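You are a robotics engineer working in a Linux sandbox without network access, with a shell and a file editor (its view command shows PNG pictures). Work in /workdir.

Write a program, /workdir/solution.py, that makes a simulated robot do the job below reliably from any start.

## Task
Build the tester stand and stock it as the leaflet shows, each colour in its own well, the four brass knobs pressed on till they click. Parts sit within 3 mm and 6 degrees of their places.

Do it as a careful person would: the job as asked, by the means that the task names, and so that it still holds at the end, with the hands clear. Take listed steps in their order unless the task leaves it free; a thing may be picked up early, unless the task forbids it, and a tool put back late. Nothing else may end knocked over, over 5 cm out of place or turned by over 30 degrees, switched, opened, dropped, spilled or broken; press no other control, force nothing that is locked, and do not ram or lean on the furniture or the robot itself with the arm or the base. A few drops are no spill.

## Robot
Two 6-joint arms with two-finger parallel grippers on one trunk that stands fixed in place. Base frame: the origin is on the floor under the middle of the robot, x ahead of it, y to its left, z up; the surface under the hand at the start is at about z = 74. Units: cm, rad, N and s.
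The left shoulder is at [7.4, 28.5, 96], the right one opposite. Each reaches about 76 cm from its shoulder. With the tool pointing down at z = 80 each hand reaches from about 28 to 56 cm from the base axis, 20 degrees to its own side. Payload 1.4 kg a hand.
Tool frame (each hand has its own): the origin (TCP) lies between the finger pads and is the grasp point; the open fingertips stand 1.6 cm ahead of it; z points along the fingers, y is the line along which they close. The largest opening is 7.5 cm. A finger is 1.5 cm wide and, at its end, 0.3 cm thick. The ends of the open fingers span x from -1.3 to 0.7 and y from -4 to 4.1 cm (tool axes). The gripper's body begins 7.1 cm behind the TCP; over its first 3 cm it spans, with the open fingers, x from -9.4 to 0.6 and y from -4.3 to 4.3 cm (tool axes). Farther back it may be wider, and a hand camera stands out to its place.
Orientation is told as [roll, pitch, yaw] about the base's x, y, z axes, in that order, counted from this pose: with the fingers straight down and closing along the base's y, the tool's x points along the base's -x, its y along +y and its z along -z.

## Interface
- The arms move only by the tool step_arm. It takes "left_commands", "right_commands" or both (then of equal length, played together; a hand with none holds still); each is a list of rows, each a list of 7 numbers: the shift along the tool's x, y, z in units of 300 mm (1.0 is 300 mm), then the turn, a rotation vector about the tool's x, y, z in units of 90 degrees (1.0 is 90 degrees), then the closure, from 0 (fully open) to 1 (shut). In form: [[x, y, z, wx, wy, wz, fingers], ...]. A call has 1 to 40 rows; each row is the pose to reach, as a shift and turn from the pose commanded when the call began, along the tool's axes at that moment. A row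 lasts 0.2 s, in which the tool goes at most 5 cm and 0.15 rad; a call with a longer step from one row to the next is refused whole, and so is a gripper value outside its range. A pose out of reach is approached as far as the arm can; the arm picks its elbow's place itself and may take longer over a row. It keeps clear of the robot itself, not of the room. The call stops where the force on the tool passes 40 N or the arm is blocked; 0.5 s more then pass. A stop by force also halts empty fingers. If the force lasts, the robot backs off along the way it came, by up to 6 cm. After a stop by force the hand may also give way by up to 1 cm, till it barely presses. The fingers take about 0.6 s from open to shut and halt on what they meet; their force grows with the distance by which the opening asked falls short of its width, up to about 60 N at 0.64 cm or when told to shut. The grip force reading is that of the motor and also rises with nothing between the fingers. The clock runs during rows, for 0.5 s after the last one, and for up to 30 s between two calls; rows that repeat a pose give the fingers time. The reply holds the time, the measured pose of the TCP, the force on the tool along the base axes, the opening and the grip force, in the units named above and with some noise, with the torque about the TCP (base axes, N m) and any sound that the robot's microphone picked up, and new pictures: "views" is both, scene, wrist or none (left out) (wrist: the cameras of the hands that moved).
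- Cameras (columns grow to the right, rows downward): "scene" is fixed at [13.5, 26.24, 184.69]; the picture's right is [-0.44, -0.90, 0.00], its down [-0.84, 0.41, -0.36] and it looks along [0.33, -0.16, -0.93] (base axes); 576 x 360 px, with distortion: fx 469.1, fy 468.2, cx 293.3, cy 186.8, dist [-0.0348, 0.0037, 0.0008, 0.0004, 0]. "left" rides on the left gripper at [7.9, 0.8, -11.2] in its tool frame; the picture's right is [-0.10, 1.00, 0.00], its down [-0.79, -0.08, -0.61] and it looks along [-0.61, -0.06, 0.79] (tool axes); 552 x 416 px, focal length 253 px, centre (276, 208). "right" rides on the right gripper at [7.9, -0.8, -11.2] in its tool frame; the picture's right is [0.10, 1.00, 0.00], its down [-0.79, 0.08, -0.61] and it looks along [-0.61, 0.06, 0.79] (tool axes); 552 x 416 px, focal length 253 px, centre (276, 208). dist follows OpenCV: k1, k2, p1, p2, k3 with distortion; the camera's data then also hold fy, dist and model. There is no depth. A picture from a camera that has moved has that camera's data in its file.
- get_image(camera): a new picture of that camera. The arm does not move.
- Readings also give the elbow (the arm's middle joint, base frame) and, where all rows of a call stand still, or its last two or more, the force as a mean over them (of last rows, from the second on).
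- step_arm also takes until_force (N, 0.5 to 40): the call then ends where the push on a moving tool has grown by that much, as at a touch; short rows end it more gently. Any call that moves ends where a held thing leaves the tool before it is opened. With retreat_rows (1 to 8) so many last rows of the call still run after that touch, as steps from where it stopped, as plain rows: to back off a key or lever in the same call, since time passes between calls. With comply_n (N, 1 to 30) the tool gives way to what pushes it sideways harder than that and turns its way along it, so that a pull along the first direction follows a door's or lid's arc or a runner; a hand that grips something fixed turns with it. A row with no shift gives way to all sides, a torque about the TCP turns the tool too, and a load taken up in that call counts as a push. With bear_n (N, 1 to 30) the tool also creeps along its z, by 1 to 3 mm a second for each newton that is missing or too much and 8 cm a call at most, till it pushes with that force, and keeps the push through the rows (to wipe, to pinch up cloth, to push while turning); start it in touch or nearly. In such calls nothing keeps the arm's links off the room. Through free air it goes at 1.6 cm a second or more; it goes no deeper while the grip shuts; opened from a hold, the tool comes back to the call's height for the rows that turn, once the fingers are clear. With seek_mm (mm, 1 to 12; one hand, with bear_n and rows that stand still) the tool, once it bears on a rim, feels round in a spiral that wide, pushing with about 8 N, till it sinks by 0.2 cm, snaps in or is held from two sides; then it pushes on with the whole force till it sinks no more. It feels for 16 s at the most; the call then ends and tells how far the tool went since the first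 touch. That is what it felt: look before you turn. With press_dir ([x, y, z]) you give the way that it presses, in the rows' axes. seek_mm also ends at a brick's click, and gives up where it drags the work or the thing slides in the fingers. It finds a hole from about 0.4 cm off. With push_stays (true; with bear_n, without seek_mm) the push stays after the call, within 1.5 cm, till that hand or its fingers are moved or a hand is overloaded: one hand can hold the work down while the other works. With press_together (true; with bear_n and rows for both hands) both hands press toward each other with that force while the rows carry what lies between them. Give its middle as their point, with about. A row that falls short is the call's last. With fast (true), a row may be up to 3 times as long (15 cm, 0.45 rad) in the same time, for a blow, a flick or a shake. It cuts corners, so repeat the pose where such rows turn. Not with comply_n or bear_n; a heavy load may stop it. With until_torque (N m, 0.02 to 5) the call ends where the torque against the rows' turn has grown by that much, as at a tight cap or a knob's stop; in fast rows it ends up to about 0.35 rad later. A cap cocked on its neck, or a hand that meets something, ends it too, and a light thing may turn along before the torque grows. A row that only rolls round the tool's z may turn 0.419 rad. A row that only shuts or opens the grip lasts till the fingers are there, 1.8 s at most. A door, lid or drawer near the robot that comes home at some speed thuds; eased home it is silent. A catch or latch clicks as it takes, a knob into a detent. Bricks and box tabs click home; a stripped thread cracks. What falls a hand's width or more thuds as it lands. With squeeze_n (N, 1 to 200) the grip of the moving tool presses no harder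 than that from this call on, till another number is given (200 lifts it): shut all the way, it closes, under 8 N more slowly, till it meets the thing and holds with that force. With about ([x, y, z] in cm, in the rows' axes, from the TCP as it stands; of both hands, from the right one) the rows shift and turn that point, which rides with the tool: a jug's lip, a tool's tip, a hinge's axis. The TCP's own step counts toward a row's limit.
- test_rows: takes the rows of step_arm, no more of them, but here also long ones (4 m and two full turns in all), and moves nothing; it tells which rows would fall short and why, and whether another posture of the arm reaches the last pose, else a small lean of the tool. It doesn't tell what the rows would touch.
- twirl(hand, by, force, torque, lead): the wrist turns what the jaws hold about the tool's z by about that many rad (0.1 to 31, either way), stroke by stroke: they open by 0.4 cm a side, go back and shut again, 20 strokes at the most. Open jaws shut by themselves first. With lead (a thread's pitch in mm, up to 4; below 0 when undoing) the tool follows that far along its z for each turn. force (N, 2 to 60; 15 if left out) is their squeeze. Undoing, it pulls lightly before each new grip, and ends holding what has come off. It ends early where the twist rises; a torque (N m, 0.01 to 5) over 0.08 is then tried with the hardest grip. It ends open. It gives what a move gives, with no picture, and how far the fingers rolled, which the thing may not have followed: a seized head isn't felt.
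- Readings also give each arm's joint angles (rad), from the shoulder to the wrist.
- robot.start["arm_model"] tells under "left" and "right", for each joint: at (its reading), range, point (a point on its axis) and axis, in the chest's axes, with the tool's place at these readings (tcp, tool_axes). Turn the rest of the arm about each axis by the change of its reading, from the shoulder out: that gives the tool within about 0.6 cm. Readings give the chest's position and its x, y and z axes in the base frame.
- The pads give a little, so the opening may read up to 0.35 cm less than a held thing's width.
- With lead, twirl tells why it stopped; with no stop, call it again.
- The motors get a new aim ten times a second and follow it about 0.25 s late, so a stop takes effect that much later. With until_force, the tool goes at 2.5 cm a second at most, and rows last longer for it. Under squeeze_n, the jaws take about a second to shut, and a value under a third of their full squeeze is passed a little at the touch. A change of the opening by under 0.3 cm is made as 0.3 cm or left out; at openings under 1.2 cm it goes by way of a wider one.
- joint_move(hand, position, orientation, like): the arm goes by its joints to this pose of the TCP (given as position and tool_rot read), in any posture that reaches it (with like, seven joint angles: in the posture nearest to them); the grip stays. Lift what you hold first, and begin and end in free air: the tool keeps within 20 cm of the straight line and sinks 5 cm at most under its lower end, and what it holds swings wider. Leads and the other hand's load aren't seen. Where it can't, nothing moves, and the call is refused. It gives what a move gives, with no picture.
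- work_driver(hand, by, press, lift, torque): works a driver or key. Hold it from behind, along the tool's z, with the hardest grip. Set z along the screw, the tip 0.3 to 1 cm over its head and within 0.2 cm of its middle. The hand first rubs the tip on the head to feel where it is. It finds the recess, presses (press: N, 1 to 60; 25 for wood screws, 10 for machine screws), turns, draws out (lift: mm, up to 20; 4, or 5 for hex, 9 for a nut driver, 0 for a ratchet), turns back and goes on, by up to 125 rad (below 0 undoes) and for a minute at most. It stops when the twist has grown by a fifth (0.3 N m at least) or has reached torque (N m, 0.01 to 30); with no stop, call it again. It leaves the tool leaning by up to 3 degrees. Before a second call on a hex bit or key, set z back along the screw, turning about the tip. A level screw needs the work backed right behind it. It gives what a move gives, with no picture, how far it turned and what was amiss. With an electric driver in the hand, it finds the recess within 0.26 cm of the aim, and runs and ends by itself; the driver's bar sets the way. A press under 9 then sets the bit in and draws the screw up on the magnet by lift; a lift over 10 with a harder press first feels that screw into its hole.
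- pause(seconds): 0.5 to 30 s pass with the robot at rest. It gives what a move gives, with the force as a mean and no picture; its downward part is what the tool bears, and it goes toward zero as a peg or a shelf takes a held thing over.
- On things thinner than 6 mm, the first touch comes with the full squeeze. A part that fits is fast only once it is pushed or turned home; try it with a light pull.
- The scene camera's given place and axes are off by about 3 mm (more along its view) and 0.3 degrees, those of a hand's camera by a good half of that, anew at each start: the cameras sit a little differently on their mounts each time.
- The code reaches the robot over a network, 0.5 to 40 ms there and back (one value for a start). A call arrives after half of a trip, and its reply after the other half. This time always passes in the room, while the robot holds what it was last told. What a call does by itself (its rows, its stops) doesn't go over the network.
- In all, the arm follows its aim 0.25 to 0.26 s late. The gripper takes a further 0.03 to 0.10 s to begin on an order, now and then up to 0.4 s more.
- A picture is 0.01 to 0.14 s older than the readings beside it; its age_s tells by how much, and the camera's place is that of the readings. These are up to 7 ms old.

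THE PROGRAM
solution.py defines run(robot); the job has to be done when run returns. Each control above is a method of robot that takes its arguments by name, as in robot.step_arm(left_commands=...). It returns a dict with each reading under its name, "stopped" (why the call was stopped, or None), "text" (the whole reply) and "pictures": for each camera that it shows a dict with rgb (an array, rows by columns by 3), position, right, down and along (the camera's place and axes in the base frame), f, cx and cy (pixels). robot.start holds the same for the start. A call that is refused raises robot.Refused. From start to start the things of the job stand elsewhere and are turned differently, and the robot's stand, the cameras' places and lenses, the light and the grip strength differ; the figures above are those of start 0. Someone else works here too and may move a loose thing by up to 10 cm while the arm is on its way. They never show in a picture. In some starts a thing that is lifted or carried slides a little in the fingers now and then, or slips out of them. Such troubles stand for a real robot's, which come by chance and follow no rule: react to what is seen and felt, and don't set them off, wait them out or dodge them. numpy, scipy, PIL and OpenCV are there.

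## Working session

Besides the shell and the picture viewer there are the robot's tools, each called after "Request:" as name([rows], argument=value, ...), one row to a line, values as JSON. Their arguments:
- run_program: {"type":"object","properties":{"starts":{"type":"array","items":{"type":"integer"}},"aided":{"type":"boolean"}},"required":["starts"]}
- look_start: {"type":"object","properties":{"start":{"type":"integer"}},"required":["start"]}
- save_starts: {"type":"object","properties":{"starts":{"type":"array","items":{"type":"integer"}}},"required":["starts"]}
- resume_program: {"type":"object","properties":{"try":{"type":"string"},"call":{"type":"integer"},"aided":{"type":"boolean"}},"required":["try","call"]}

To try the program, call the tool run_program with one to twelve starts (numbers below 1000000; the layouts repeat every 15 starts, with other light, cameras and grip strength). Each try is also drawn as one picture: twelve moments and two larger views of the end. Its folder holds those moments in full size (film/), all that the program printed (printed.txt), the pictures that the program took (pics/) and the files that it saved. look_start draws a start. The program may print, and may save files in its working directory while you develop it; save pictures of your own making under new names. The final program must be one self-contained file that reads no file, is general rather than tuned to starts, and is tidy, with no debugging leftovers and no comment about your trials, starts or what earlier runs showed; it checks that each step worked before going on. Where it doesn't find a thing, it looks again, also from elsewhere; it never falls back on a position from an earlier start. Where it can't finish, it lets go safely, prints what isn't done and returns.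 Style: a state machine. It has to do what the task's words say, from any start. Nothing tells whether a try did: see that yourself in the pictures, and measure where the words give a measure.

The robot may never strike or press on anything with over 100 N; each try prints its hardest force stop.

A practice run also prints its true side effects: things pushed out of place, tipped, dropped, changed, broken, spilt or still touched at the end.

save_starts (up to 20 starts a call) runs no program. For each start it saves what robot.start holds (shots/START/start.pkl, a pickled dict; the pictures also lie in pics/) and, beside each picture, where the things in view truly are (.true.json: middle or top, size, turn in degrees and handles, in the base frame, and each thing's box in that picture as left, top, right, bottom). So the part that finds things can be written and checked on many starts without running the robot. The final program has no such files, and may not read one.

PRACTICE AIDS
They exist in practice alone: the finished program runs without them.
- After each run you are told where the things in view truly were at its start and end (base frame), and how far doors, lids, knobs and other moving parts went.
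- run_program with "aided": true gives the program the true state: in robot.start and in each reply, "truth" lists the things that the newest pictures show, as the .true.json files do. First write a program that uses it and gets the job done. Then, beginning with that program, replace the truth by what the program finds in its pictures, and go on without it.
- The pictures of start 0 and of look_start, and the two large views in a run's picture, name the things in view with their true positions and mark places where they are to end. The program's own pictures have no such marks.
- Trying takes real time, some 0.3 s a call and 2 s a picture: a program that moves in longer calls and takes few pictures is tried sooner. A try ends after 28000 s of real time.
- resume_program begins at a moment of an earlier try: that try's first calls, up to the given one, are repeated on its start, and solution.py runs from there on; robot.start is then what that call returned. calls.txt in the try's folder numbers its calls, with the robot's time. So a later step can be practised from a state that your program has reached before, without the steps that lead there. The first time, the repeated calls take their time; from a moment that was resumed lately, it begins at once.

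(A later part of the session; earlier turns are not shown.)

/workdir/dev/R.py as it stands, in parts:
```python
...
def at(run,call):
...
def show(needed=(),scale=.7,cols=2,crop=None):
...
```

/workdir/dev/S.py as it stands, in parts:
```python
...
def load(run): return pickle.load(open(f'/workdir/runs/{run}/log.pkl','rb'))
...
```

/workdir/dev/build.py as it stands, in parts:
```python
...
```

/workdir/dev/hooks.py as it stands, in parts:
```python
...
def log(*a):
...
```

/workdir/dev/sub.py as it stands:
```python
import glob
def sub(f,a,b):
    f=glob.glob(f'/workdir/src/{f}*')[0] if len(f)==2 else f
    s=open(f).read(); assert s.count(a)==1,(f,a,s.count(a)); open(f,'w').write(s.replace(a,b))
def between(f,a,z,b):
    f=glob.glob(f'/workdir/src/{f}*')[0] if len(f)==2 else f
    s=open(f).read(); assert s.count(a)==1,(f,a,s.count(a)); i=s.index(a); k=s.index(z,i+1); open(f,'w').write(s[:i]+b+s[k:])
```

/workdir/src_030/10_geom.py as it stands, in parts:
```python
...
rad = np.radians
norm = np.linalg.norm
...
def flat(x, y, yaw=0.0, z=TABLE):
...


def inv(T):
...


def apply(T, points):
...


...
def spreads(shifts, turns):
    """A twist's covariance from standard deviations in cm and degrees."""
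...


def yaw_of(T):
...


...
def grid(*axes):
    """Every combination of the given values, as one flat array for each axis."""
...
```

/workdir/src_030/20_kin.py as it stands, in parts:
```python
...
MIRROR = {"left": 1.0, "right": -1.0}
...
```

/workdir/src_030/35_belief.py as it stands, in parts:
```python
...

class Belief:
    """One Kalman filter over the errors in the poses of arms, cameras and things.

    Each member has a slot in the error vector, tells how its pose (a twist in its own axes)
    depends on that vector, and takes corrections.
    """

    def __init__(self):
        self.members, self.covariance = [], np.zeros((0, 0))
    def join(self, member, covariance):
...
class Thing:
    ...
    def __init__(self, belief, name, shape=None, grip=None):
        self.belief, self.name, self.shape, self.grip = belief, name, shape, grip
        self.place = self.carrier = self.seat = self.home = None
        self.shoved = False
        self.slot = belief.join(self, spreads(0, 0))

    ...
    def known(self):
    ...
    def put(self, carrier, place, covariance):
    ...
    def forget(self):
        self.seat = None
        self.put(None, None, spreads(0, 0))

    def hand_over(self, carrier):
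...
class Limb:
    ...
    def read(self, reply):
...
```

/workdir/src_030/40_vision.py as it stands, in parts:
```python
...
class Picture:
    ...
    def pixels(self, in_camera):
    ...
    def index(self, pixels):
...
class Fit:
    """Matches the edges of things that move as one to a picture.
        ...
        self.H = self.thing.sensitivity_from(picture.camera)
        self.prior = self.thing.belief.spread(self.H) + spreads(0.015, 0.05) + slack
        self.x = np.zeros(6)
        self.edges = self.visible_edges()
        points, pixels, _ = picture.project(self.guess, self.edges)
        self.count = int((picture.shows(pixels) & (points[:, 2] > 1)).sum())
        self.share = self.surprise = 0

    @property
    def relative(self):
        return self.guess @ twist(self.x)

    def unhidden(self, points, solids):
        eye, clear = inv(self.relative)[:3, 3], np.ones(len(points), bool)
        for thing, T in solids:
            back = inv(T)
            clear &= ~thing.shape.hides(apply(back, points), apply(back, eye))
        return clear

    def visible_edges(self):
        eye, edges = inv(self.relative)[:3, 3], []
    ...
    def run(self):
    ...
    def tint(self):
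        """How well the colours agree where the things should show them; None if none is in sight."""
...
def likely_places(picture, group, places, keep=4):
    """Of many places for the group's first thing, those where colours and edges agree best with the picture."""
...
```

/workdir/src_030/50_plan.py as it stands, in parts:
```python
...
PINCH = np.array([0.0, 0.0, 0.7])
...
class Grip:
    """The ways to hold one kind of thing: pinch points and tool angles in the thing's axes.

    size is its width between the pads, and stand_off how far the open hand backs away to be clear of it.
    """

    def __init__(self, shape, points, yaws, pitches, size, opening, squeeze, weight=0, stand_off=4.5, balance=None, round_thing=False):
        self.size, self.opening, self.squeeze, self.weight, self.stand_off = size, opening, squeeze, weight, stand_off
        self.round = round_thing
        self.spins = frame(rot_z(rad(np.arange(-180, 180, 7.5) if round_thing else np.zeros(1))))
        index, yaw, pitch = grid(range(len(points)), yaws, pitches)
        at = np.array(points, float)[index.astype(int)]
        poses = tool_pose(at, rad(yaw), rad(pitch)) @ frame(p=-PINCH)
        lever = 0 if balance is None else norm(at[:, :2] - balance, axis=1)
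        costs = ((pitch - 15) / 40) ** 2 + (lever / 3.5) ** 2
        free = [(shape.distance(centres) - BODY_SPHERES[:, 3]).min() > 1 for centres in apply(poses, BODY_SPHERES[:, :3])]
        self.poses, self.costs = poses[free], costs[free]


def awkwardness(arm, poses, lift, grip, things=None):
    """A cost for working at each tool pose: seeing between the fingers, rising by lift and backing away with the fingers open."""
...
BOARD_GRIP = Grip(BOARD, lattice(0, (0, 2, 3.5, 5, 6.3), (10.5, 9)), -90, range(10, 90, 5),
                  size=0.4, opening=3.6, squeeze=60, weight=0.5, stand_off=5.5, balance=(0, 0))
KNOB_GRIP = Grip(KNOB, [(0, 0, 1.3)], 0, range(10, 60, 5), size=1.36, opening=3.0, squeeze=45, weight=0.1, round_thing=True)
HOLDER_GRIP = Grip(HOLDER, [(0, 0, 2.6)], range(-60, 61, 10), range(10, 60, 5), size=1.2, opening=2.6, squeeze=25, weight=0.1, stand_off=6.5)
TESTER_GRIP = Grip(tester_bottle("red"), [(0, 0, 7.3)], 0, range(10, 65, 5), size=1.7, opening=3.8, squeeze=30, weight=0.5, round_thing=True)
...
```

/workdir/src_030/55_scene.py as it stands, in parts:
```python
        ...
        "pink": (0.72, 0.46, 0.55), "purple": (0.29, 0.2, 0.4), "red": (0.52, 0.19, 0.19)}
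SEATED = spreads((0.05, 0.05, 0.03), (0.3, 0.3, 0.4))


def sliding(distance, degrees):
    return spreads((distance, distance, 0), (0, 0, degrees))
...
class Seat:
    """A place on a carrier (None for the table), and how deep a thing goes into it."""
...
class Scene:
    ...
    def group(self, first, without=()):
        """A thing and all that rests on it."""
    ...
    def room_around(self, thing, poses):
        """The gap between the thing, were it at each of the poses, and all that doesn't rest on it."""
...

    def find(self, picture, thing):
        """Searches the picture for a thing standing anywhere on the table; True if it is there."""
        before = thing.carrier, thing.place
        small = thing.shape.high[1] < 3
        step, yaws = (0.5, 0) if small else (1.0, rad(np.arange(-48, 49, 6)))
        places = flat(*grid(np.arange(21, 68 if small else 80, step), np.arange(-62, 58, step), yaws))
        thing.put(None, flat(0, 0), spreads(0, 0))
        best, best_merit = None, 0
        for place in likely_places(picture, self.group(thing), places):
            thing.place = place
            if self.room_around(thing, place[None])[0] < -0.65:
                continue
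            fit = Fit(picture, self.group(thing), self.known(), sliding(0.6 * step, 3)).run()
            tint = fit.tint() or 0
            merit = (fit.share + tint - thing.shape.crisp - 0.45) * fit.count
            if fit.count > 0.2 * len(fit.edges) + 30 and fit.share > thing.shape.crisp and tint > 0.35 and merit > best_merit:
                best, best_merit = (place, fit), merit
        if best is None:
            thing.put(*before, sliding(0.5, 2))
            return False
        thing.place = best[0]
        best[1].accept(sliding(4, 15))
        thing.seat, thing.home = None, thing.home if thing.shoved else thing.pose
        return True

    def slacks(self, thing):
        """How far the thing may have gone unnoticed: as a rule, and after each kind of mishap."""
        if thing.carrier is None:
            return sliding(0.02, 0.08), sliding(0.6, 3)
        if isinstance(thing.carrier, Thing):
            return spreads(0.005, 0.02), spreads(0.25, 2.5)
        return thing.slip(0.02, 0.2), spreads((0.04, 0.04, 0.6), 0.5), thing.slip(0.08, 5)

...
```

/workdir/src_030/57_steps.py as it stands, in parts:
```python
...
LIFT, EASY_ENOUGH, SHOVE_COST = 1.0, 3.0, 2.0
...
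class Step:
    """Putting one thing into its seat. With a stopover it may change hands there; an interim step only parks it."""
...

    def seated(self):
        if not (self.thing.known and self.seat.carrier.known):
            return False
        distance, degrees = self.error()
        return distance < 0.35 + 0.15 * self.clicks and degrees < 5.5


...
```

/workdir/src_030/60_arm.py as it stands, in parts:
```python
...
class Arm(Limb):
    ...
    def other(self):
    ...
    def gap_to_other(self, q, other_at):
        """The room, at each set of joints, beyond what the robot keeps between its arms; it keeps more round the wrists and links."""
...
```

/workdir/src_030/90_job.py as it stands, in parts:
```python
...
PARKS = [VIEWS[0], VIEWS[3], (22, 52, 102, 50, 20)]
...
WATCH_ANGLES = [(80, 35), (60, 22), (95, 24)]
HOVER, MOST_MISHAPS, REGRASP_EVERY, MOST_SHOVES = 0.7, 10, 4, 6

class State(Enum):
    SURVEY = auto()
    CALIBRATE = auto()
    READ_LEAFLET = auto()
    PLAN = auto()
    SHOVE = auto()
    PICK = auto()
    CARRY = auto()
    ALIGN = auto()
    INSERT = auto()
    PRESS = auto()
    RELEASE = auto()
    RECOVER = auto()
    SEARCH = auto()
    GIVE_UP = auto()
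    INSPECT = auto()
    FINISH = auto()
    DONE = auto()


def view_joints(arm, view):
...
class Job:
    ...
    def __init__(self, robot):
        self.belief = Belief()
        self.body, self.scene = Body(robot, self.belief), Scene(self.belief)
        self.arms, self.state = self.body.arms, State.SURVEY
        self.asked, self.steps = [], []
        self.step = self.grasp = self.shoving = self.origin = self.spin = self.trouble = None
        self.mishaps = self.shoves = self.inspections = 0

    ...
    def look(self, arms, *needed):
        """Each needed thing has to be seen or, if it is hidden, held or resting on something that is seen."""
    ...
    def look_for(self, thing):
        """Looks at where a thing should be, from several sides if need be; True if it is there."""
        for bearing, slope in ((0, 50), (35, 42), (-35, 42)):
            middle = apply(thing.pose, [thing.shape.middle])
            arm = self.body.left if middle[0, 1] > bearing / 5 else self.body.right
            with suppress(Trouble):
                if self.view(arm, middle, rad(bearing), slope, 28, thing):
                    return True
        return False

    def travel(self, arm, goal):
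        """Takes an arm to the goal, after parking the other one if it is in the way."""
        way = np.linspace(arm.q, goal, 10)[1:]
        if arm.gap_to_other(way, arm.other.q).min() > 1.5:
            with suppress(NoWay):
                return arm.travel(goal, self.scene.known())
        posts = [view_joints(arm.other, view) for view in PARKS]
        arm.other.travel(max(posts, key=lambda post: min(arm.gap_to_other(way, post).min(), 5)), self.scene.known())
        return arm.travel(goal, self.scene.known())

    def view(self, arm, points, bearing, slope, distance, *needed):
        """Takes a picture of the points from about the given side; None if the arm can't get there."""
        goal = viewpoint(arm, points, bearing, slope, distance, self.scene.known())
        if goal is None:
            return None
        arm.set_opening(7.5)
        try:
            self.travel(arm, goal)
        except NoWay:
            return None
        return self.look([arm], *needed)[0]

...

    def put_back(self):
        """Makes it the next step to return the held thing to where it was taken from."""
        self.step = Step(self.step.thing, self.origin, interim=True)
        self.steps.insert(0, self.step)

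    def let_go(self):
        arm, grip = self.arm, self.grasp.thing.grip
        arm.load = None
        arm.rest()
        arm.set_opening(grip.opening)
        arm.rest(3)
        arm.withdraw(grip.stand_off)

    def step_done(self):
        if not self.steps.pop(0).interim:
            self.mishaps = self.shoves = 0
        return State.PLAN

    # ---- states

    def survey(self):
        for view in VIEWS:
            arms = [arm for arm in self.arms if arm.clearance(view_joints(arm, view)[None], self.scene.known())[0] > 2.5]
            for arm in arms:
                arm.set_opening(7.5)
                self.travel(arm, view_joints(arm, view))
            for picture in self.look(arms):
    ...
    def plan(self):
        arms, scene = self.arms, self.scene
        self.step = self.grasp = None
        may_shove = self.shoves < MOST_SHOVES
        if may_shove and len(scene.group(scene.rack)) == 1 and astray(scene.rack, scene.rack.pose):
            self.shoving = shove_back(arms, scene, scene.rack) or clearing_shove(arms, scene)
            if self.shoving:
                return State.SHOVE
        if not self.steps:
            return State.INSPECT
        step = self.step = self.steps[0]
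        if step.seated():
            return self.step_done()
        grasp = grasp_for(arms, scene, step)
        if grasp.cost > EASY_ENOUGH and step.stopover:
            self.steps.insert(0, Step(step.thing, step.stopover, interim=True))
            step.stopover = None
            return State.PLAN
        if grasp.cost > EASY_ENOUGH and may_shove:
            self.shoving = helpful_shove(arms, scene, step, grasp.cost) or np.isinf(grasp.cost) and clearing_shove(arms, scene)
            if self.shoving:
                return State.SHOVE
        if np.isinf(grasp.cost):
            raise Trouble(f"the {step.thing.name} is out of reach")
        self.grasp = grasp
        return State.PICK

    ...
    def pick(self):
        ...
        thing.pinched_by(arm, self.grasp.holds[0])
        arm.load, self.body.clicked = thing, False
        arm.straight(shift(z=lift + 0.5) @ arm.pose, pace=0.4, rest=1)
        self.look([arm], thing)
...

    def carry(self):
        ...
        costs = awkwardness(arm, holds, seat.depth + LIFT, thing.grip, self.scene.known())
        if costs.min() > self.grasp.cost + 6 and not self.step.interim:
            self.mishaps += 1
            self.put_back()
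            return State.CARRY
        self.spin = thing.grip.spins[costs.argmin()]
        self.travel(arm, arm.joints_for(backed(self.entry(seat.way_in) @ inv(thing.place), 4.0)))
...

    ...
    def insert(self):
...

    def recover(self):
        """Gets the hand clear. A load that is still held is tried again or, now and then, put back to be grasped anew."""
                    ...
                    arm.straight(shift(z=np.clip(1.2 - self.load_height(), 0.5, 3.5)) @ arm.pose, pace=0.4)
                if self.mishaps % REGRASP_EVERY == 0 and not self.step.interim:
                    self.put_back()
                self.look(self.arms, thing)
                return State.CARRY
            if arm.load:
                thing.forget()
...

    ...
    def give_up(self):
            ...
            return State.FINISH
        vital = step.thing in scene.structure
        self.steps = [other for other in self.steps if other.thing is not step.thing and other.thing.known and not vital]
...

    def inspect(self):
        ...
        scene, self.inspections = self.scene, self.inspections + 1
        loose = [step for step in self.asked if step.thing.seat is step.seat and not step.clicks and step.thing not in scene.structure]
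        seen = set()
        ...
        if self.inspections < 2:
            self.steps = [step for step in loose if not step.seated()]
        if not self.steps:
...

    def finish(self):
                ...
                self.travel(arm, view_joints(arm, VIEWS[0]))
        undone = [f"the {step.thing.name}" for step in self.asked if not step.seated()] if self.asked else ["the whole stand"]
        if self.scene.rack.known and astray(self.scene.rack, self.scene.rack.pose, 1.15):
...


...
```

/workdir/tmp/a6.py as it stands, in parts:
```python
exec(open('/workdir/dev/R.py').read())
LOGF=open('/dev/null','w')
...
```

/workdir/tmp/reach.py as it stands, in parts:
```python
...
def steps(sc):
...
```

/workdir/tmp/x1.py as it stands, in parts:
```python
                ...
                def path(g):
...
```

```bash
cd /workdir && awk '/^== c/{n=substr($2,2)+0} n>=290 && n<=318' runs/030_start15/log.txt | grep -v " app " | cut -c1-200 | tail -32; cat > tmp/e1.py <<'E'
exec(open('/workdir/dev/R.py').read())
job,pics,truth=at('030_start18',165)
sc=job.scene; p=pics['left']; th=sc.upper
th.put(None, flat(0, 0), spreads(0, 0))
places = flat(*grid(np.arange(21, 80, 1.), np.arange(-62, 58, 1.), rad(np.arange(-48, 49, 6))))
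for place in likely_places(p, sc.group(th), places):
    th.place=place
    fit = Fit(p, sc.group(th), sc.known(), sliding(0.6, 3)).run()
    print(place[:3,3], np.degrees(yaw_of(place)), sc.room_around(th, place[None])[0], fit.share, fit.count, len(fit.edges), fit.tint())
    for colour, points in th.shape.spots.items():
        px=p.pixels(apply(fit.relative, points)); print(p.colour[p.index(px)].round(2))
show()
E
python3 tmp/e1.py 2>&1 | cut -c1-200 | tail -60
```

```text
== c296 t583 PLAN name board (12)
     error name board [ 70.6 379.1 -98.2  -0.1   0.1  19.2] [39.79 19.18]
     left cost 5.1 pinch [-2.  -8.8  2.1] pitch 52 cpu 0.6 shove rack [ 3.8 14.5  0.   0.  -0.  24. ]
== c296 t583 SHOVE name board (12)
  c297 592.9 l travel.follow n33 dq[ 356  515 -464 -164 -875 -779] p[64.38 25.47 80.24] w5.15 F[-6.2, 1.2, 2.4] 
   pic c298 l: rack 0.83/241/1.2 [-0.6 -0.1  0.8 -0.1 -0.4  0.1]
  c299 595.8 l straight.follow n7 dq[ 20 132 -81 -47  12   1] p[66.1  26.23 76.62] w5.15 F[-7.5, 0.1, 1.5] 
   pic c301 l: rack 0.86/147/0.8 [-0.3 -0.2  0.3  0.1 -0.2  0.1]
     miss 0.5 [-0.6  0.3 -0.3 -0.2  0.   0.1] h-0.07
  c302 600.5 l shut.rest n6 dq[-1 -1 -4  6 -3  0] p[66.52 26.24 76.52] w4.03 F[-0.3, -0.3, 0.0] 
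  c303 601.6 l drag n3 dq[ -6  14 -28  19 -17 -16] p[66.83 26.37 76.47] w4.03 F[-8.4, 1.2, 3.4] 
  c304 602.7 l drag n3 dq[ -3  23 -51  39 -37 -33] p[67.34 26.59 76.48] w4.03 F[-8.9, 1.4, 1.5] 
  c305 603.9 l drag n3 dq[ -2  22 -52  44 -43 -40] p[67.77 26.96 76.51] w4.03 F[-7.7, 1.7, 1.3] 
  c306 605.0 l drag n3 dq[ -3  23 -51  43 -37 -37] p[68.14 27.18 76.51] w4.03 F[-8.5, 2.4, 1.5] 
  c307 606.2 l drag n3 dq[ -3  21 -48  41 -33 -33] p[68.46 27.34 76.51] w4.03 F[-9.5, 1.6, 2.0] 
  c308 607.3 l drag n3 dq[  4  29 -67  57 -34 -39] p[68.9  27.67 76.53] w4.03 F[-9.4, 0.9, 1.3] 
  c309 608.4 l drag n3 dq[ -4  20 -44  39 -27 -31] p[69.13 27.91 76.54] w4.03 F[-10.2, 2.8, 1.4] 
  c310 609.6 l drag n3 dq[ -2  43 -95  75 -33 -41] p[69.7  28.09 76.57] w4.03 F[-10.9, 3.0, 0.5] 
  c311 610.7 l drag n3 dq[  3  19 -41  37 -22 -29] p[69.82 28.31 76.55] w4.03 F[-10.5, 1.9, 3.0] 
  c312 611.9 l drag n3 dq[  -3   52 -113   89  -37  -49] p[70.3  28.62 76.56] w4.03 F[-11.6, 3.2, 1.3] 
  c313 613.0 l drag n3 dq[ 3 -5  4 -3  2  4] p[70.31 28.63 76.67] w4.03 F[13.7, -3.6, -2.9] 
  c314 614.1 l drag n3 dq[-1  4  1 -5 -1  1] p[70.33 28.63 76.56] w4.03 F[6.0, -2.0, 5.0] 
  c315 614.9 l let_go.rest n1 dq[-1 -1 -1  4 -1 -2] p[70.3  28.59 76.55] w4.03 F[-3.4, 1.1, 0.4] 
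  c316 616.0 l let_go.rest n3 dq[ 0  0 -1  1  0  0] p[70.31 28.58 76.57] w5.25 F[-6.5, 1.7, -1.1] 
  c317 618.2 l straight.follow n8 dq[ -23 -145  125   34  -13  -20] p[68.74 27.6  80.49] w5.25 F[9.0, -1.3, -2.6] 
   pic c318 l: rack 0.84/239/1.1 [-1.3 -2.8  1.3 -0.  -0.3 -0.1]
     shove left [ 0.9  1.  -0.   0.   0.  -0.4]
== c318 t619 PLAN name board (12)
     error name board [ 57.8 378.  -98.2  -0.    0.1  43.6] [39.48 43.57]
     left cost 3.6 pinch [ 0.   0.  10.5] pitch 65 cpu 0.4 
== c318 t619 PICK name board (12)
  c319 625.0 r travel.follow n17 dq[-505 -712  317  490 -212 -645] p[ 29.16 -29.96 101.11] w2.99 F[4.1, 0.4, 2.4] 
[54. 32. 74.] 12.0 1.2507754695257107 0.9935275080906149 309 348 0.21815278042535968
[[0.98 0.81 0.6 ]
 [0.77 0.58 0.39]
 [0.6  0.46 0.3 ]
 [0.41 0.3  0.19]
 [0.66 0.52 0.37]
 [0.66 0.51 0.36]
 [0.19 0.17 0.16]
 [0.8  0.64 0.43]
 [0.61 0.47 0.31]
 [0.43 0.33 0.23]
 [0.72 0.58 0.43]
 [0.73 0.59 0.42]]
[55. 31. 74.] 12.0 0.4363730113661122 0.9967637540453075 309 348 0.21815278042535968
[[0.98 0.81 0.6 ]
 [0.77 0.58 0.39]
 [0.6  0.46 0.3 ]
 [0.41 0.3  0.19]
 [0.66 0.52 0.37]
 [0.66 0.51 0.36]
 [0.19 0.17 0.16]
 [0.8  0.64 0.43]
 [0.61 0.47 0.31]
 [0.43 0.33 0.23]
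 [0.72 0.58 0.43]
 [0.73 0.59 0.42]]
[ 73. -17.  74.] 12.0 0.06380325746981158 0 2 2 None
[[1.13 1.12 1.08]
 [1.1  1.1  1.05]
 [0.75 0.62 0.45]
 [0.59 0.44 0.17]
 [0.33 0.24 0.18]
 [0.71 0.63 0.53]
 [1.12 1.11 1.06]
 [0.83 0.68 0.49]
 [0.66 0.63 0.56]
 [1.11 1.09 1.04]
 [0.68 0.63 0.51]
 [0.81 0.63 0.54]]
[54. 33. 74.] 6.000000000000001 1.509460459248392 0.9935275080906149 309 348 0.22075911204350984
[[0.98 0.81 0.6 ]
 [0.77 0.58 0.39]
 [0.6  0.46 0.3 ]
 [0.41 0.3  0.19]
 [0.66 0.52 0.37]
 [0.66 0.51 0.36]
 [0.19 0.17 0.16]
 [0.8  0.64 0.43]
 [0.61 0.48 0.32]
 [0.43 0.33 0.23]
 [0.72 0.58 0.43]
 [0.73 0.59 0.42]]
   pic c165 l: !slotted 0.99/309/0.8; !slotted 1.00/309/1.6; !slotted 0.00/2/0.0; !slotted 0.99/309/2.5
```

```bash
cd /workdir && cat > tmp/ed1.py <<'E'
import sys; sys.path.insert(0,'/workdir/dev')
from sub import *
# --- B: settled things
sub('35','''        self.shoved = False
''','''        self.shoved = self.settled = False
''')
sub('35','''        self.seat = None
        self.put(None, None, spreads(0, 0))
''','''        self.seat, self.settled = None, False
        self.put(None, None, spreads(0, 0))

    def settle(self, seat):
        """Takes in that the thing is there to stay in a seat, whose place is known better than a picture tells."""
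        self.put(seat.carrier, seat.place, SEATED)
        self.seat, self.settled = seat, True
''')
sub('55','''SEATED = spreads((0.05, 0.05, 0.03), (0.3, 0.3, 0.4))
''','')
sub('35','''class Belief:''','''SEATED = spreads((0.05, 0.05, 0.03), (0.3, 0.3, 0.4))


class Belief:''')
sub('55','''        if isinstance(thing.carrier, Thing):
            return spreads(0.005, 0.02), spreads(0.25, 2.5)
''','''        if isinstance(thing.carrier, Thing):
            return spreads(0.005, 0.02), spreads(0.05, 1.0) if thing.settled else spreads(0.25, 2.5)
''')
sub('55','''        small = thing.shape.high[1] < 3
''','''        small = thing.shape.high[:2].max() < 3
''')
sub('55','''            tint = fit.tint() or 0
''','''            unmistakable = fit.count > 200 and fit.share > 0.93
            tint = max(fit.tint() or 0, 0.4 * unmistakable)
''')
sub('55','''    def find(self, picture, thing):''','''    def free_spots(self, thing, side):
        """Poses for a thing on one side of the table, with room all round."""
        turns = range(-180, 180, 30) if thing.grip.round else (-30, -15, 0, 15, 30)
        poses = flat(*grid(range(30, 58, 3), MIRROR[side] * np.arange(5, 45, 3), rad(turns)))
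        return poses[self.room_around(thing, poses) > 2.9]

    def find(self, picture, thing):''')
sub('57','''    def seated(self):''','''    @property
    def done(self):
        return self.thing.settled and self.thing.seat is self.seat

    def seated(self):''')
sub('57','''        return distance < 0.35 + 0.15 * self.clicks and degrees < 5.5''','''        return distance < 0.35 and degrees < 5.5''')
# --- A
sub('50','''    size is its width between the pads, and stand_off how far the open hand backs away to be clear of it.
    """

    def __init__(self, shape, points, yaws, pitches, size, opening, squeeze, weight=0, stand_off=4.5, balance=None, round_thing=False):
        self.size, self.opening, self.squeeze, self.weight, self.stand_off = size, opening, squeeze, weight, stand_off
        self.round = round_thing
''','''    size is its width between the pads, and stand_off how far the open hand backs away to be clear of it.
    stands tells whether it stays upright on the bare table.
    """

    def __init__(self, shape, points, yaws, pitches, size, opening, squeeze,
                 weight=0, stand_off=4.5, balance=None, round_thing=False, stands=True):
        self.size, self.opening, self.squeeze, self.weight, self.stand_off = size, opening, squeeze, weight, stand_off
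        self.round, self.stands = round_thing, stands
''')
sub('50','stand_off=5.5, balance=(0, 0))','stand_off=5.5, balance=(0, 0), stands=False)')
sub('50','''range(10, 60, 5), size=1.2, opening=2.6, squeeze=25, weight=0.1, stand_off=6.5)''','''range(10, 60, 5),
                   size=1.2, opening=2.6, squeeze=25, weight=0.1, stand_off=6.5, stands=False)''')
sub('90','''    RELEASE = auto()
''','''    RELEASE = auto()
    PUT_BACK = auto()
''')
sub('90','''self.shoving = self.origin = self.spin''','''self.shoving = self.origin = self.pinch_height = self.spin''')
between('90','    def travel(self, arm, goal):','    def view(self','''    def park(self, arm, clear_of):
        """Takes an arm to the post that is farthest from some joints of the other one."""
        posts = [view_joints(arm, view) for view in PARKS]
        arm.travel(max(posts, key=lambda post: min(arm.other.gap_to_other(clear_of, post).min(), 5)), self.scene.known())

    def travel(self, arm, goal):
        """Takes an arm to the goal. If the way isn't clear, the other arm is parked and, if need be, this one before it."""
        way = np.linspace(arm.q, goal, 10)[1:]
        if arm.gap_to_other(way, arm.other.q).min() > 1.5:
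            with suppress(NoWay):
                return arm.travel(goal, self.scene.known())
        try:
            self.park(arm.other, way)
            return arm.travel(goal, self.scene.known())
        except NoWay:
            if arm.load:
                raise
        self.park(arm, arm.other.q[None])
        self.park(arm.other, np.linspace(arm.q, goal, 10)[1:])
        return arm.travel(goal, self.scene.known())

''')
between('90','    def put_back(self):','    def let_go(self','''    def pinched_at(self):
        """How high on the held thing the fingers are."""
        return apply(inv(self.step.thing.place), PINCH)[2]

''')
between('90','    def step_done(self):','    # ---- states','''    def step_done(self):
        step = self.steps.pop(0)
        if not step.interim:
            step.thing.settle(step.seat)
            self.mishaps = self.shoves = 0
        return State.PLAN

''')
sub('90','''        if grasp.cost > EASY_ENOUGH and step.stopover:
            self.steps.insert(0, Step(step.thing, step.stopover, interim=True))
            step.stopover = None
''','''        if grasp.cost > EASY_ENOUGH and step.stopover not in (None, step.thing.seat):
            self.steps.insert(0, Step(step.thing, step.stopover, interim=True))
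''')
sub('90','''        arm.load, self.body.clicked = thing, False
''','''        arm.load, self.pinch_height, self.body.clicked = thing, self.pinched_at(), False
''')
sub('90','''        if costs.min() > self.grasp.cost + 6 and not self.step.interim:
            self.mishaps += 1
            self.put_back()
            return State.CARRY
''','''        if costs.min() > self.grasp.cost + 6 or thing.grip.stands and self.pinched_at() > self.pinch_height + MOST_SLIDE:
            self.mishaps += 1
            return State.PUT_BACK
''')
sub('90','''HOVER, MOST_MISHAPS, REGRASP_EVERY, MOST_SHOVES = 0.7, 10, 4, 6''','''HOVER, MOST_SLIDE = 0.7, 0.7
MOST_MISHAPS, REGRASP_EVERY, MOST_SHOVES = 12, 4, 6''')
sub('90','''    def recover(self):''','''    def put_back(self):
        """Makes it the next step to set the load down, where it came from or on a free spot, whichever is the handiest."""
        arm, thing, origin = self.arm, self.step.thing, self.origin
        seats = [origin] + [Seat(None, pose) for pose in self.scene.free_spots(thing, arm.side) if thing.grip.stands]
        poses = np.array([seat.pose for seat in seats])
        costs = awkwardness(arm, poses @ inv(thing.place), origin.depth + LIFT, thing.grip, self.scene.known())
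        best = np.argmin(costs + norm((poses - thing.pose)[:, :2, 3], axis=1) / 10 + [5 * bool(seat.depth) for seat in seats])
        self.step = Step(thing, seats[best], interim=True)
        self.steps = [self.step] + [step for step in self.steps if not step.interim]
        self.grasp.cost, self.pinch_height = costs[best], self.pinched_at()
        return State.CARRY

    def recover(self):''')
sub('90','''                if self.mishaps % REGRASP_EVERY == 0 and not self.step.interim:
                    self.put_back()
                self.look(self.arms, thing)
                return State.CARRY
''','''                self.look(self.arms, thing)
                return State.CARRY if self.mishaps % REGRASP_EVERY else State.PUT_BACK
''')
between('90','        vital = step.thing in scene.structure','            with suppress(Trouble):\n                self.arm.set_down','''        vital, pending = step.thing in scene.structure, any(other.thing is step.thing and not other.interim for other in self.steps)
        self.steps = [other for other in self.steps if other.thing is not step.thing and other.thing.known and not vital]
        scene.things = scene.known()
        if self.grasp and self.arm.load:
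            if pending:
                return State.PUT_BACK
''')
sub('90','''if step.thing.seat is step.seat and not step.clicks and''','''if step.done and not step.clicks and''')
sub('90','''[step for step in loose if not step.seated()]''','''[step for step in loose if not step.done]''')
sub('90','''for step in self.asked if not step.seated()]''','''for step in self.asked if not step.done]''')
E
python3 tmp/ed1.py && python3 dev/build.py && awk '/^== c/{n=substr($2,2)+0} n>=355 && n<=381' runs/030_start20/log.txt | grep -v " app " | cut -c1-260 | tail -32
```

```text
2245 lines
   pic c363 l: name bo 0.98/58/0.3 [ 0.  -0.1 -0.  -0.  -0.   0. ]; slotted 0.88/147/0.4 [-0.1 -0.1  0.1  0.1 -0.2 -0. ]
   pic c363 r: name bo 0.95/84/1.1 [ 0.8  0.8 -0.1 -0.1 -0.  -0. ]; slotted 0.85/323/0.5 [ 0.1  0.1  0.2 -0.  -0.2  0.1]
      true [ 7.81  0.18 18.  ] z[85.7, 98.2] yaw1 est [ 7.84  0.04 18.02] yaw0.2
     miss 2.9 [-1.2 -1.6  0.  -0.3  0.1 -0.2] h0.55
   pic c369 l: name bo 0.91/57/0.5 [-0.1 -0.1  0.  -0.   0.   0. ]; slotted 0.89/162/0.2 [ 0.1  0.1  0.1  0.1 -0.1 -0. ]
   pic c369 r: name bo 0.98/85/0.9 [ 0.7 -0.3 -0.4 -0.3  0.  -0. ]; slotted 0.93/322/0.3 [-0.1  0.1  0.1 -0.   0.1  0.1]
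      true [ 7.77 -0.02 18.3 ] z[85.9, 98.6] yaw0 est [ 7.78 -0.12 18.33] yaw-0.2
     miss 0.9 [-0.1  0.5  0.   0.1 -0.1  0.1] h0.85
== c369 t710 INSERT name board (12)
  c370 711.0 l sink.follow n2 dq[ 0 16  0 -1  1  0] p[57.27 -0.88 94.59] w0.32 F[-4.7, 1.3, 1.2] 
  c371 711.9 l sink.bear n2 dq[-1 -2  9 -3 -5 -2] p[57.17 -0.85 94.31] w0.32 F[1.2, -0.4, 2.8] 
  c372 712.8 l sink.bear n2 dq[  0   1  17 -12  -1   4] p[57.09 -0.77 93.81] w0.32 F[3.8, -1.4, 1.9] 
  c373 713.8 l sink.bear n2 dq[  0   0  22 -31   0  -6] p[57.16 -0.84 93.39] w0.32 F[3.4, -0.4, 7.0] 
  c374 714.7 l sink.bear n2 dq[  0   2   1 -11   6  -3] p[57.27 -0.91 93.42] w0.32 F[4.1, -0.5, 6.4] 
     sunk 1.15 of 1.1
  c375 715.4 l insert.rest n1 dq[-1 -1 -1 -1  4  0] p[57.23 -1.   93.47] w0.32 F[0.3, -0.6, 0.8] 
   pic c376 l: name bo 0.97/33/0.7 [-0.1 -0.3  0.  -0.1  0.1  0.1]; slotted 0.88/184/1.6 [-0.8 -0.6 -0.1  0.  -0.3  0.2]
   pic c376 r: name bo 1.00/54/1.1 [-0.1  1.6 -0.1  0.2  0.   0. ]; slotted 0.95/257/0.6 [-0.2 -0.2  0.2 -0.   0.   0.1]
      true [ 7.67  0.01 16.4 ] z[84.1, 96.7] yaw1 est [ 7.73 -0.03 16.39] yaw-0.0
     error name board [ 0.2 -0.2  0.1 -0.3  0.2 -0. ] [0.03 0.37]
== c376 t716 RELEASE name board (12)
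  c377 717.4 l let_go.rest n1 dq[0 1 0 0 2 0] p[57.27 -0.96 93.49] w0.32 F[2.5, -0.8, -0.3] 
  c378 718.5 l let_go.rest n3 dq[ 0  1 -1  2  1  1] p[57.28 -0.95 93.5 ] w3.6 F[6.1, -0.4, 0.2] 
  c379 720.9 l straight.follow n9 dq[ 45 -74 -59 170  31  54] p[56.7   1.7  98.05] w3.6 F[0.1, -1.5, -2.5] 
   pic c380 l: !name bo 0.67/117/3.8 [ 0.1 -0.4  0.3  0.5  4.3  0. ]; name bo 0.84/118/2.5 [ 4.1 -2.1 -0.1  1.   4.3  3. ]; slotted 0.69/118/0.3 [0.1 0.3 0.  0.  0.1 0. ]
   pic c380 r: name bo 0.95/62/0.8 [-0.5  0.3 -0.1 -0.3  0.1  0. ]; slotted 0.93/276/0.6 [-0.1  0.4 -0.  -0.  -0.   0.1]
      true [ 8.08  0.02 16.3 ] z[84.1, 96.6] yaw1 est [ 8.58 -0.1  16.36] yaw2.9
     error name board [ 3.8 -0.3 -0.   0.5  4.6  2.9] [0.38 5.45]
== c380 t722 RECOVER name board (12) TROUBLE the name board isn't seated
  c381 723.2 l let_go.rest n1 dq[-1  2 -4  6  0  3] p[56.61  1.69 98.14] w3.6 F[6.8, -0.8, 2.3] 
  c382 724.3 l let_go.rest n3 dq[-1  0  4 -8  1 -1] p[56.65  1.63 98.1 ] w3.6 F[6.6, -0.9, 1.1] 
  c383 726.6 l straight.follow n9 dq[  47  -29 -149  215   29   59] p[ 56.18   4.18 102.79] w3.6 F[3.5, -1.2, -1.0] 
```

```bash
cd /workdir && ls runs/030_start20 | grep -vE "^(b|o|s)[0-9]" ; cat > tmp/board.py <<'E'
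import pickle,glob,sys,numpy as np
for d in sorted(sum([glob.glob(f'/workdir/runs/{a}_*') for a in sys.argv[1:]],[])):
    rec=pickle.load(open(d+'/rec.pkl','rb')); out=[]; base=None
    for c in rec:
        T=c['r'].get('truth') or []
        b=[t for t in T if t['name'].endswith('base')]
        if b: base=b[0]
        s=[t for t in T if 'name board' in t['name']]
        if s and base and s[0]['foot_top_z'][0]>83.5 and s[0]['foot_top_z'][0]<84.3:
            a=np.radians(base['yaw']+90); a=a if np.cos(a)>0 else a+np.pi
            v=np.array(s[0]['centre'][:2])-base['centre'][:2]
            x,y=np.cos(a)*v[0]+np.sin(a)*v[1],-np.sin(a)*v[0]+np.cos(a)*v[1]
            e=f"{x:.2f},{y:.2f}"
            if not out or out[-1][1]!=e: out.append((c['n'],e))
            last=s[0]
    print(d[-12:],out[:3],out[-1:])
print(last)
E
python3 tmp/board.py 029 030
```

```text
calls.txt
film
film.png
log.txt
pics
printed.txt
rec.pkl
solution.py
s/029_start0 [(343, '7.50,0.22'), (344, '7.51,0.12'), (349, '7.71,0.14')] [(504, '8.11,0.17')]
s/029_start2 [(332, '7.57,0.08'), (333, '7.65,-0.03'), (338, '7.55,-0.02')] [(555, '8.06,0.02')]
s/029_start3 [(430, '7.71,-0.00'), (431, '7.71,-0.10'), (435, '7.71,-0.00')] [(641, '8.12,0.08')]
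s/029_start4 [(359, '7.60,-0.02'), (386, '7.56,-0.12'), (387, '7.60,-0.02')] [(417, '7.60,-0.02')]
s/029_start6 [(379, '7.50,0.03'), (380, '7.40,0.03'), (385, '7.50,0.03')] [(387, '8.00,0.04')]
s/029_start8 [(365, '7.61,-0.10'), (367, '7.61,0.00'), (368, '7.61,-0.10')] [(507, '8.01,-0.02')]
/030_start15 [(352, '7.71,0.14'), (353, '7.61,0.13'), (387, '7.60,0.23')] [(534, '7.71,0.14')]
/030_start16 [] []
/030_start17 [(344, '7.67,0.07'), (349, '7.86,0.04'), (371, '7.96,0.03')] [(458, '8.07,0.12')]
/030_start18 [(389, '7.72,-0.04'), (391, '7.71,-0.14'), (392, '7.80,-0.24')] [(482, '8.21,-0.07')]
/030_start20 [(373, '7.69,0.10'), (374, '7.67,0.01'), (378, '8.08,0.02')] [(441, '8.08,0.02')]
/030_start22 [(348, '7.62,-0.10'), (349, '7.61,-0.00'), (403, '7.61,0.10')] [(404, '7.61,-0.00')]
/030_start24 [(330, '7.62,-0.10'), (331, '7.52,-0.11'), (332, '7.62,-0.10')] [(413, '8.12,-0.08')]
/030_start25 [(356, '7.55,0.11'), (485, '7.05,0.06'), (537, '7.14,0.05')] [(560, '7.75,0.09')]
/030_start26 [(403, '7.42,0.13'), (404, '7.50,0.01'), (410, '7.08,0.01')] [(547, '7.69,-0.03')]
/030_start27 [(444, '7.61,-0.13'), (445, '7.61,-0.03'), (450, '7.51,-0.04')] [(510, '7.61,-0.03')]
/030_start28 [(385, '7.64,0.31'), (386, '7.61,0.11'), (387, '7.60,0.01')] [(527, '8.20,0.02')]
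/030_start29 [(385, '7.67,0.01'), (390, '7.57,0.03'), (413, '7.55,-0.07')] [(469, '7.57,0.03')]
{'name': 'name board', 'centre': [59.3, 3.2, 90.3], 'size': [16.0, 0.4, 12.5], 'yaw': -79.0, 'tilt': 0, 'foot_top_z': [84.1, 96.6]}
```

```bash
cd /workdir && ls start0 start0/pics shots 2>/dev/null | head -40; cat > tmp/board2.py <<'E'
import pickle,glob,sys,numpy as np,re
for d in sorted(sum([glob.glob(f'/workdir/runs/{a}_*') for a in sys.argv[1:]],[])):
    rec=pickle.load(open(d+'/rec.pkl','rb')); out=[]; base=None
    st={int(m[1]):m[2][:3]+':'+m[3][:6] for m in re.finditer(r'== c(\d+) t\d+ (\w+) (.*)',open(d+'/log.txt').read())}
    for c in rec:
        T=c['r'].get('truth') or []
        s=[t for t in T if 'name board' in t['name']]
        if s and s[0]['foot_top_z'][0]>83.5 and s[0]['foot_top_z'][0]<84.3:
            e=s[0]['tilt']
            k=max(n for n in st if n<c['n'])
            if not out or out[-1][1]!=e: out.append((c['n'],e,st[k]))
    print(d[-8:],' '.join(f"c{a}={b}({c})" for a,b,c in out))
E
python3 tmp/board2.py 029 030
```

```text
shots:
0
1
10
11
12
13
14
2
3
4
5
6
7
8
9

start0:
pics

start0/pics:
000_left.json
000_left.png
000_right.json
000_right.png
000_scene.json
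000_scene.png
9_start0 c343=1(INS:name b) c349=0(REL:name b) c504=5(REL:red te)
9_start2 c332=0(INS:name b) c479=2(REL:purple) c510=3(REL:red te) c536=4(INS:blotte) c557=5(REL:blotte)
9_start3 c430=1(INS:name b) c436=2(REL:name b) c567=3(INS:purple) c639=4(INS:blotte) c642=5(INS:blotte)
9_start4 c359=0(INS:name b)
9_start6 c379=0(INS:name b) c380=1(INS:name b) c386=6(REL:name b) c387=5(REL:name b)
9_start8 c365=0(INS:name b) c507=5(REL:pink t)
_start15 c352=0(INS:name b)
_start16 
_start17 c344=1(INS:name b) c349=3(REL:name b) c404=4(INS:orange) c458=5(REL:blue t)
_start18 c389=1(INS:name b) c395=6(REL:name b) c396=5(REL:name b)
_start20 c373=0(INS:name b) c378=5(REL:name b) c409=0(INS:name b) c414=5(REL:name b)
_start22 c348=1(INS:name b) c349=0(INS:name b)
_start24 c330=0(INS:name b) c337=5(REL:name b) c349=0(CAR:green ) c362=1(INS:green ) c367=5(REL:green )
_start25 c356=1(INS:name b) c357=0(INS:name b) c485=5(REL:pink t) c537=4(INS:red te) c539=0(INS:red te)
_start26 c403=1(INS:name b) c410=5(REL:name b) c514=4(INS:pink t) c515=1(INS:pink t) c516=0(INS:pink t)
_start27 c444=1(INS:name b) c445=0(INS:name b)
_start28 c385=0(INS:name b) c387=1(INS:name b) c390=0(REL:name b) c504=5(REL:pink t)
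_start29 c385=1(INS:name b) c390=0(REL:name b)
```

View /workdir/runs/030_start28/film.png

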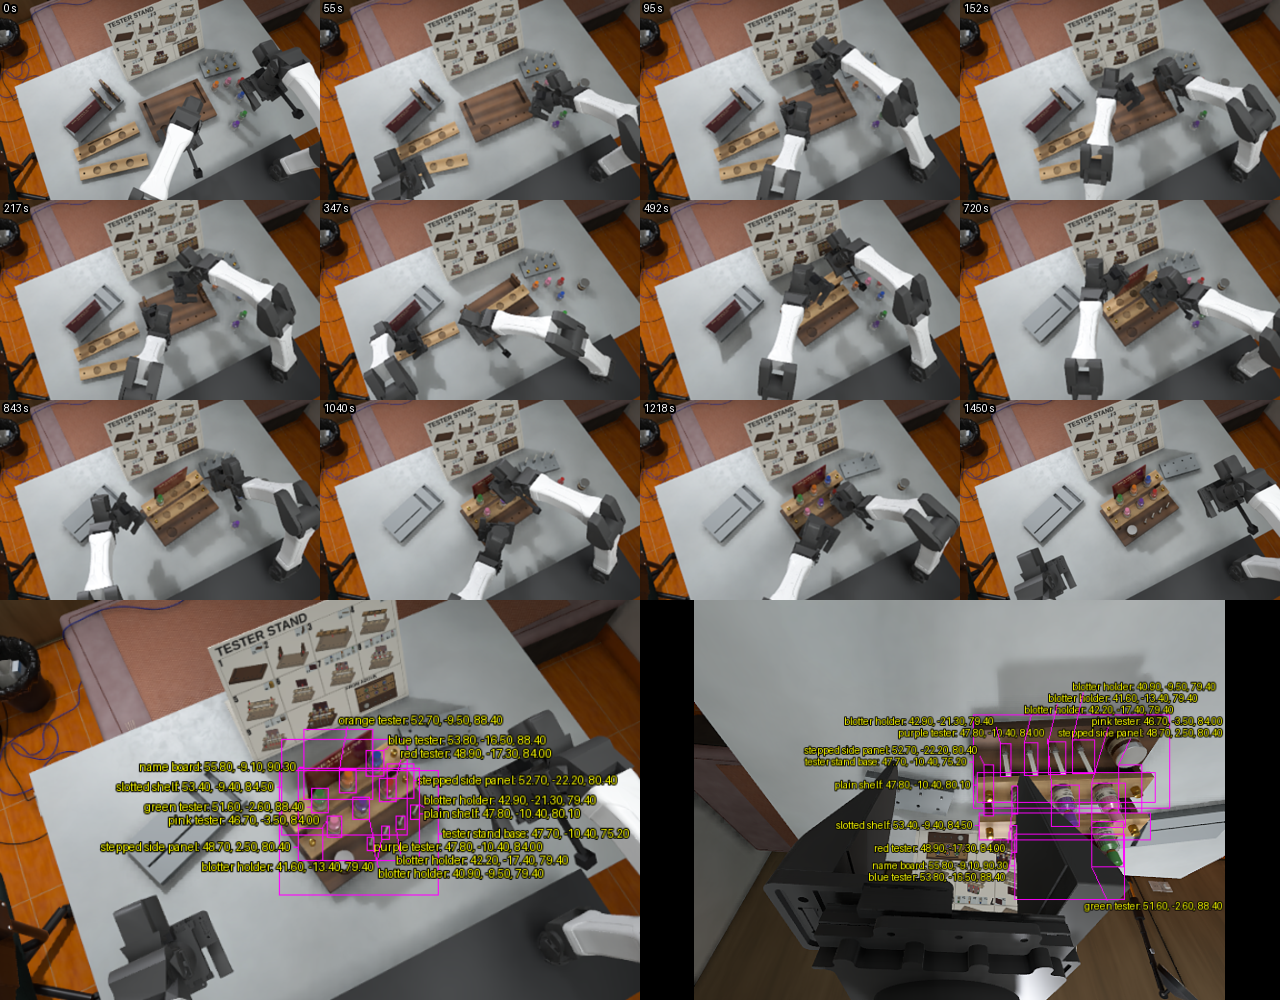

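```bash
cd /workdir && cat > dev/fin.py <<'E'
# fin.py RUN... : last true offsets (mm at the centre / tilt) of each part from its nominal place (aided runs only)
import pickle,glob,sys,numpy as np,re
NOM={'side panel':[(3,12.5,6.4),(3,-12.5,6.4)],'plain shelf':[(.15,0,6.1)],'slotted shelf':[(5.75,0,10.5)],'name board':[(7.65,0,16.35)],
 'holder':[(-6.6,y,5.4) for y in(-10,-6,-2,2)],'jar':[(-6.6,9,4.1)],'tester':[(x,y,z) for x,z in((5.03,14.4),(.15,10.0)) for y in (7,0,-7)],'knob':[(x,y,z) for x,z in((.15,7.7),(5.25,12.1)) for y in(12.5,-12.5)]}
for d in sorted(sum([glob.glob(f'/workdir/runs/{a}_*') for a in sys.argv[1:]],[])):
    rec=pickle.load(open(d+'/rec.pkl','rb')); last={}; base=None
    for c in rec:
        T=c['r'].get('truth') or []
        b=[t for t in T if t['name'].endswith('base')]
        if b: base=b[0]
        if not base: continue
        a=np.radians(base['yaw']+90); a=a if np.cos(a)>0 else a+np.pi
        for t in T:
            for k,ps in NOM.items():
                if t['name'].endswith(k):
                    v=np.array(t['centre'])-[*base['centre'][:2],74]; p=np.array([np.cos(a)*v[0]+np.sin(a)*v[1],-np.sin(a)*v[0]+np.cos(a)*v[1],v[2]])
                    e=np.linalg.norm(p-ps,axis=1); i=e.argmin()
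                    if e[i]<1.5: last[k,i]=(e[i]*10,t.get('tilt',0))
    print(d[-7:],' | '.join(k[:6]+' '+' '.join(f"{last[k,i][0]:.0f}/{last[k,i][1]}" if (k,i) in last else '-' for i in range(len(ps))) for k,ps in NOM.items()))
E
python3 dev/fin.py 030
```

```text
start15 side p 1/0 1/0 | plain  1/0 | slotte 1/0 | name b 2/0 | holder 1/0 0/0 0/0 1/0 | jar - | tester 2/0 2/0 2/0 1/0 1/0 0/0 | knob - - - -
start16 side p 1/1 0/0 | plain  - | slotte - | name b - | holder - - - - | jar - | tester - - - - - - | knob - - - -
start17 side p 1/0 0/0 | plain  1/0 | slotte 1/0 | name b 4/5 | holder 1/0 1/0 1/0 0/0 | jar - | tester 1/0 1/0 1/0 1/0 2/0 1/0 | knob - - - -
start18 side p 1/0 1/0 | plain  1/0 | slotte 1/0 | name b 6/5 | holder 0/0 1/0 1/0 1/0 | jar - | tester 0/0 1/0 1/0 1/0 1/0 1/0 | knob - - - -
start20 side p 1/0 1/0 | plain  1/0 | slotte 1/0 | name b 4/5 | holder 1/0 0/0 1/0 0/0 | jar - | tester 1/0 1/0 1/0 2/0 2/0 1/0 | knob - - - -
start22 side p 1/0 1/0 | plain  1/0 | slotte 0/0 | name b 1/0 | holder 0/0 0/0 1/0 0/0 | jar - | tester 1/0 1/0 1/0 1/0 1/0 1/0 | knob - - - -
start24 side p 2/0 1/0 | plain  1/0 | slotte 0/0 | name b 5/5 | holder 0/0 0/0 1/0 1/0 | jar - | tester 1/0 1/0 1/0 0/0 1/0 1/0 | knob - - - -
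start25 side p 1/0 2/0 | plain  1/0 | slotte 1/0 | name b 1/0 | holder 0/0 1/0 0/0 0/0 | jar - | tester 1/0 2/0 2/0 1/0 1/0 0/0 | knob - - - -
start26 side p 2/0 1/0 | plain  1/0 | slotte 0/0 | name b 1/0 | holder 0/0 0/0 1/0 2/0 | jar - | tester 1/0 1/0 0/0 1/0 1/0 2/0 | knob - - - -
start27 side p 2/0 1/0 | plain  1/0 | slotte 1/0 | name b 1/0 | holder 1/0 1/0 1/0 1/0 | jar - | tester 2/0 0/0 1/0 0/0 1/0 1/0 | knob - - - -
start28 side p 1/0 1/0 | plain  1/0 | slotte 1/0 | name b 6/5 | holder 2/0 1/0 1/0 1/0 | jar - | tester 1/0 1/0 0/0 1/0 1/0 0/0 | knob - - - -
start29 side p 1/0 0/0 | plain  1/0 | slotte 1/0 | name b 1/0 | holder 1/0 1/0 0/0 0/0 | jar - | tester 0/0 1/0 2/0 0/0 2/0 1/0 | knob - - - -
```

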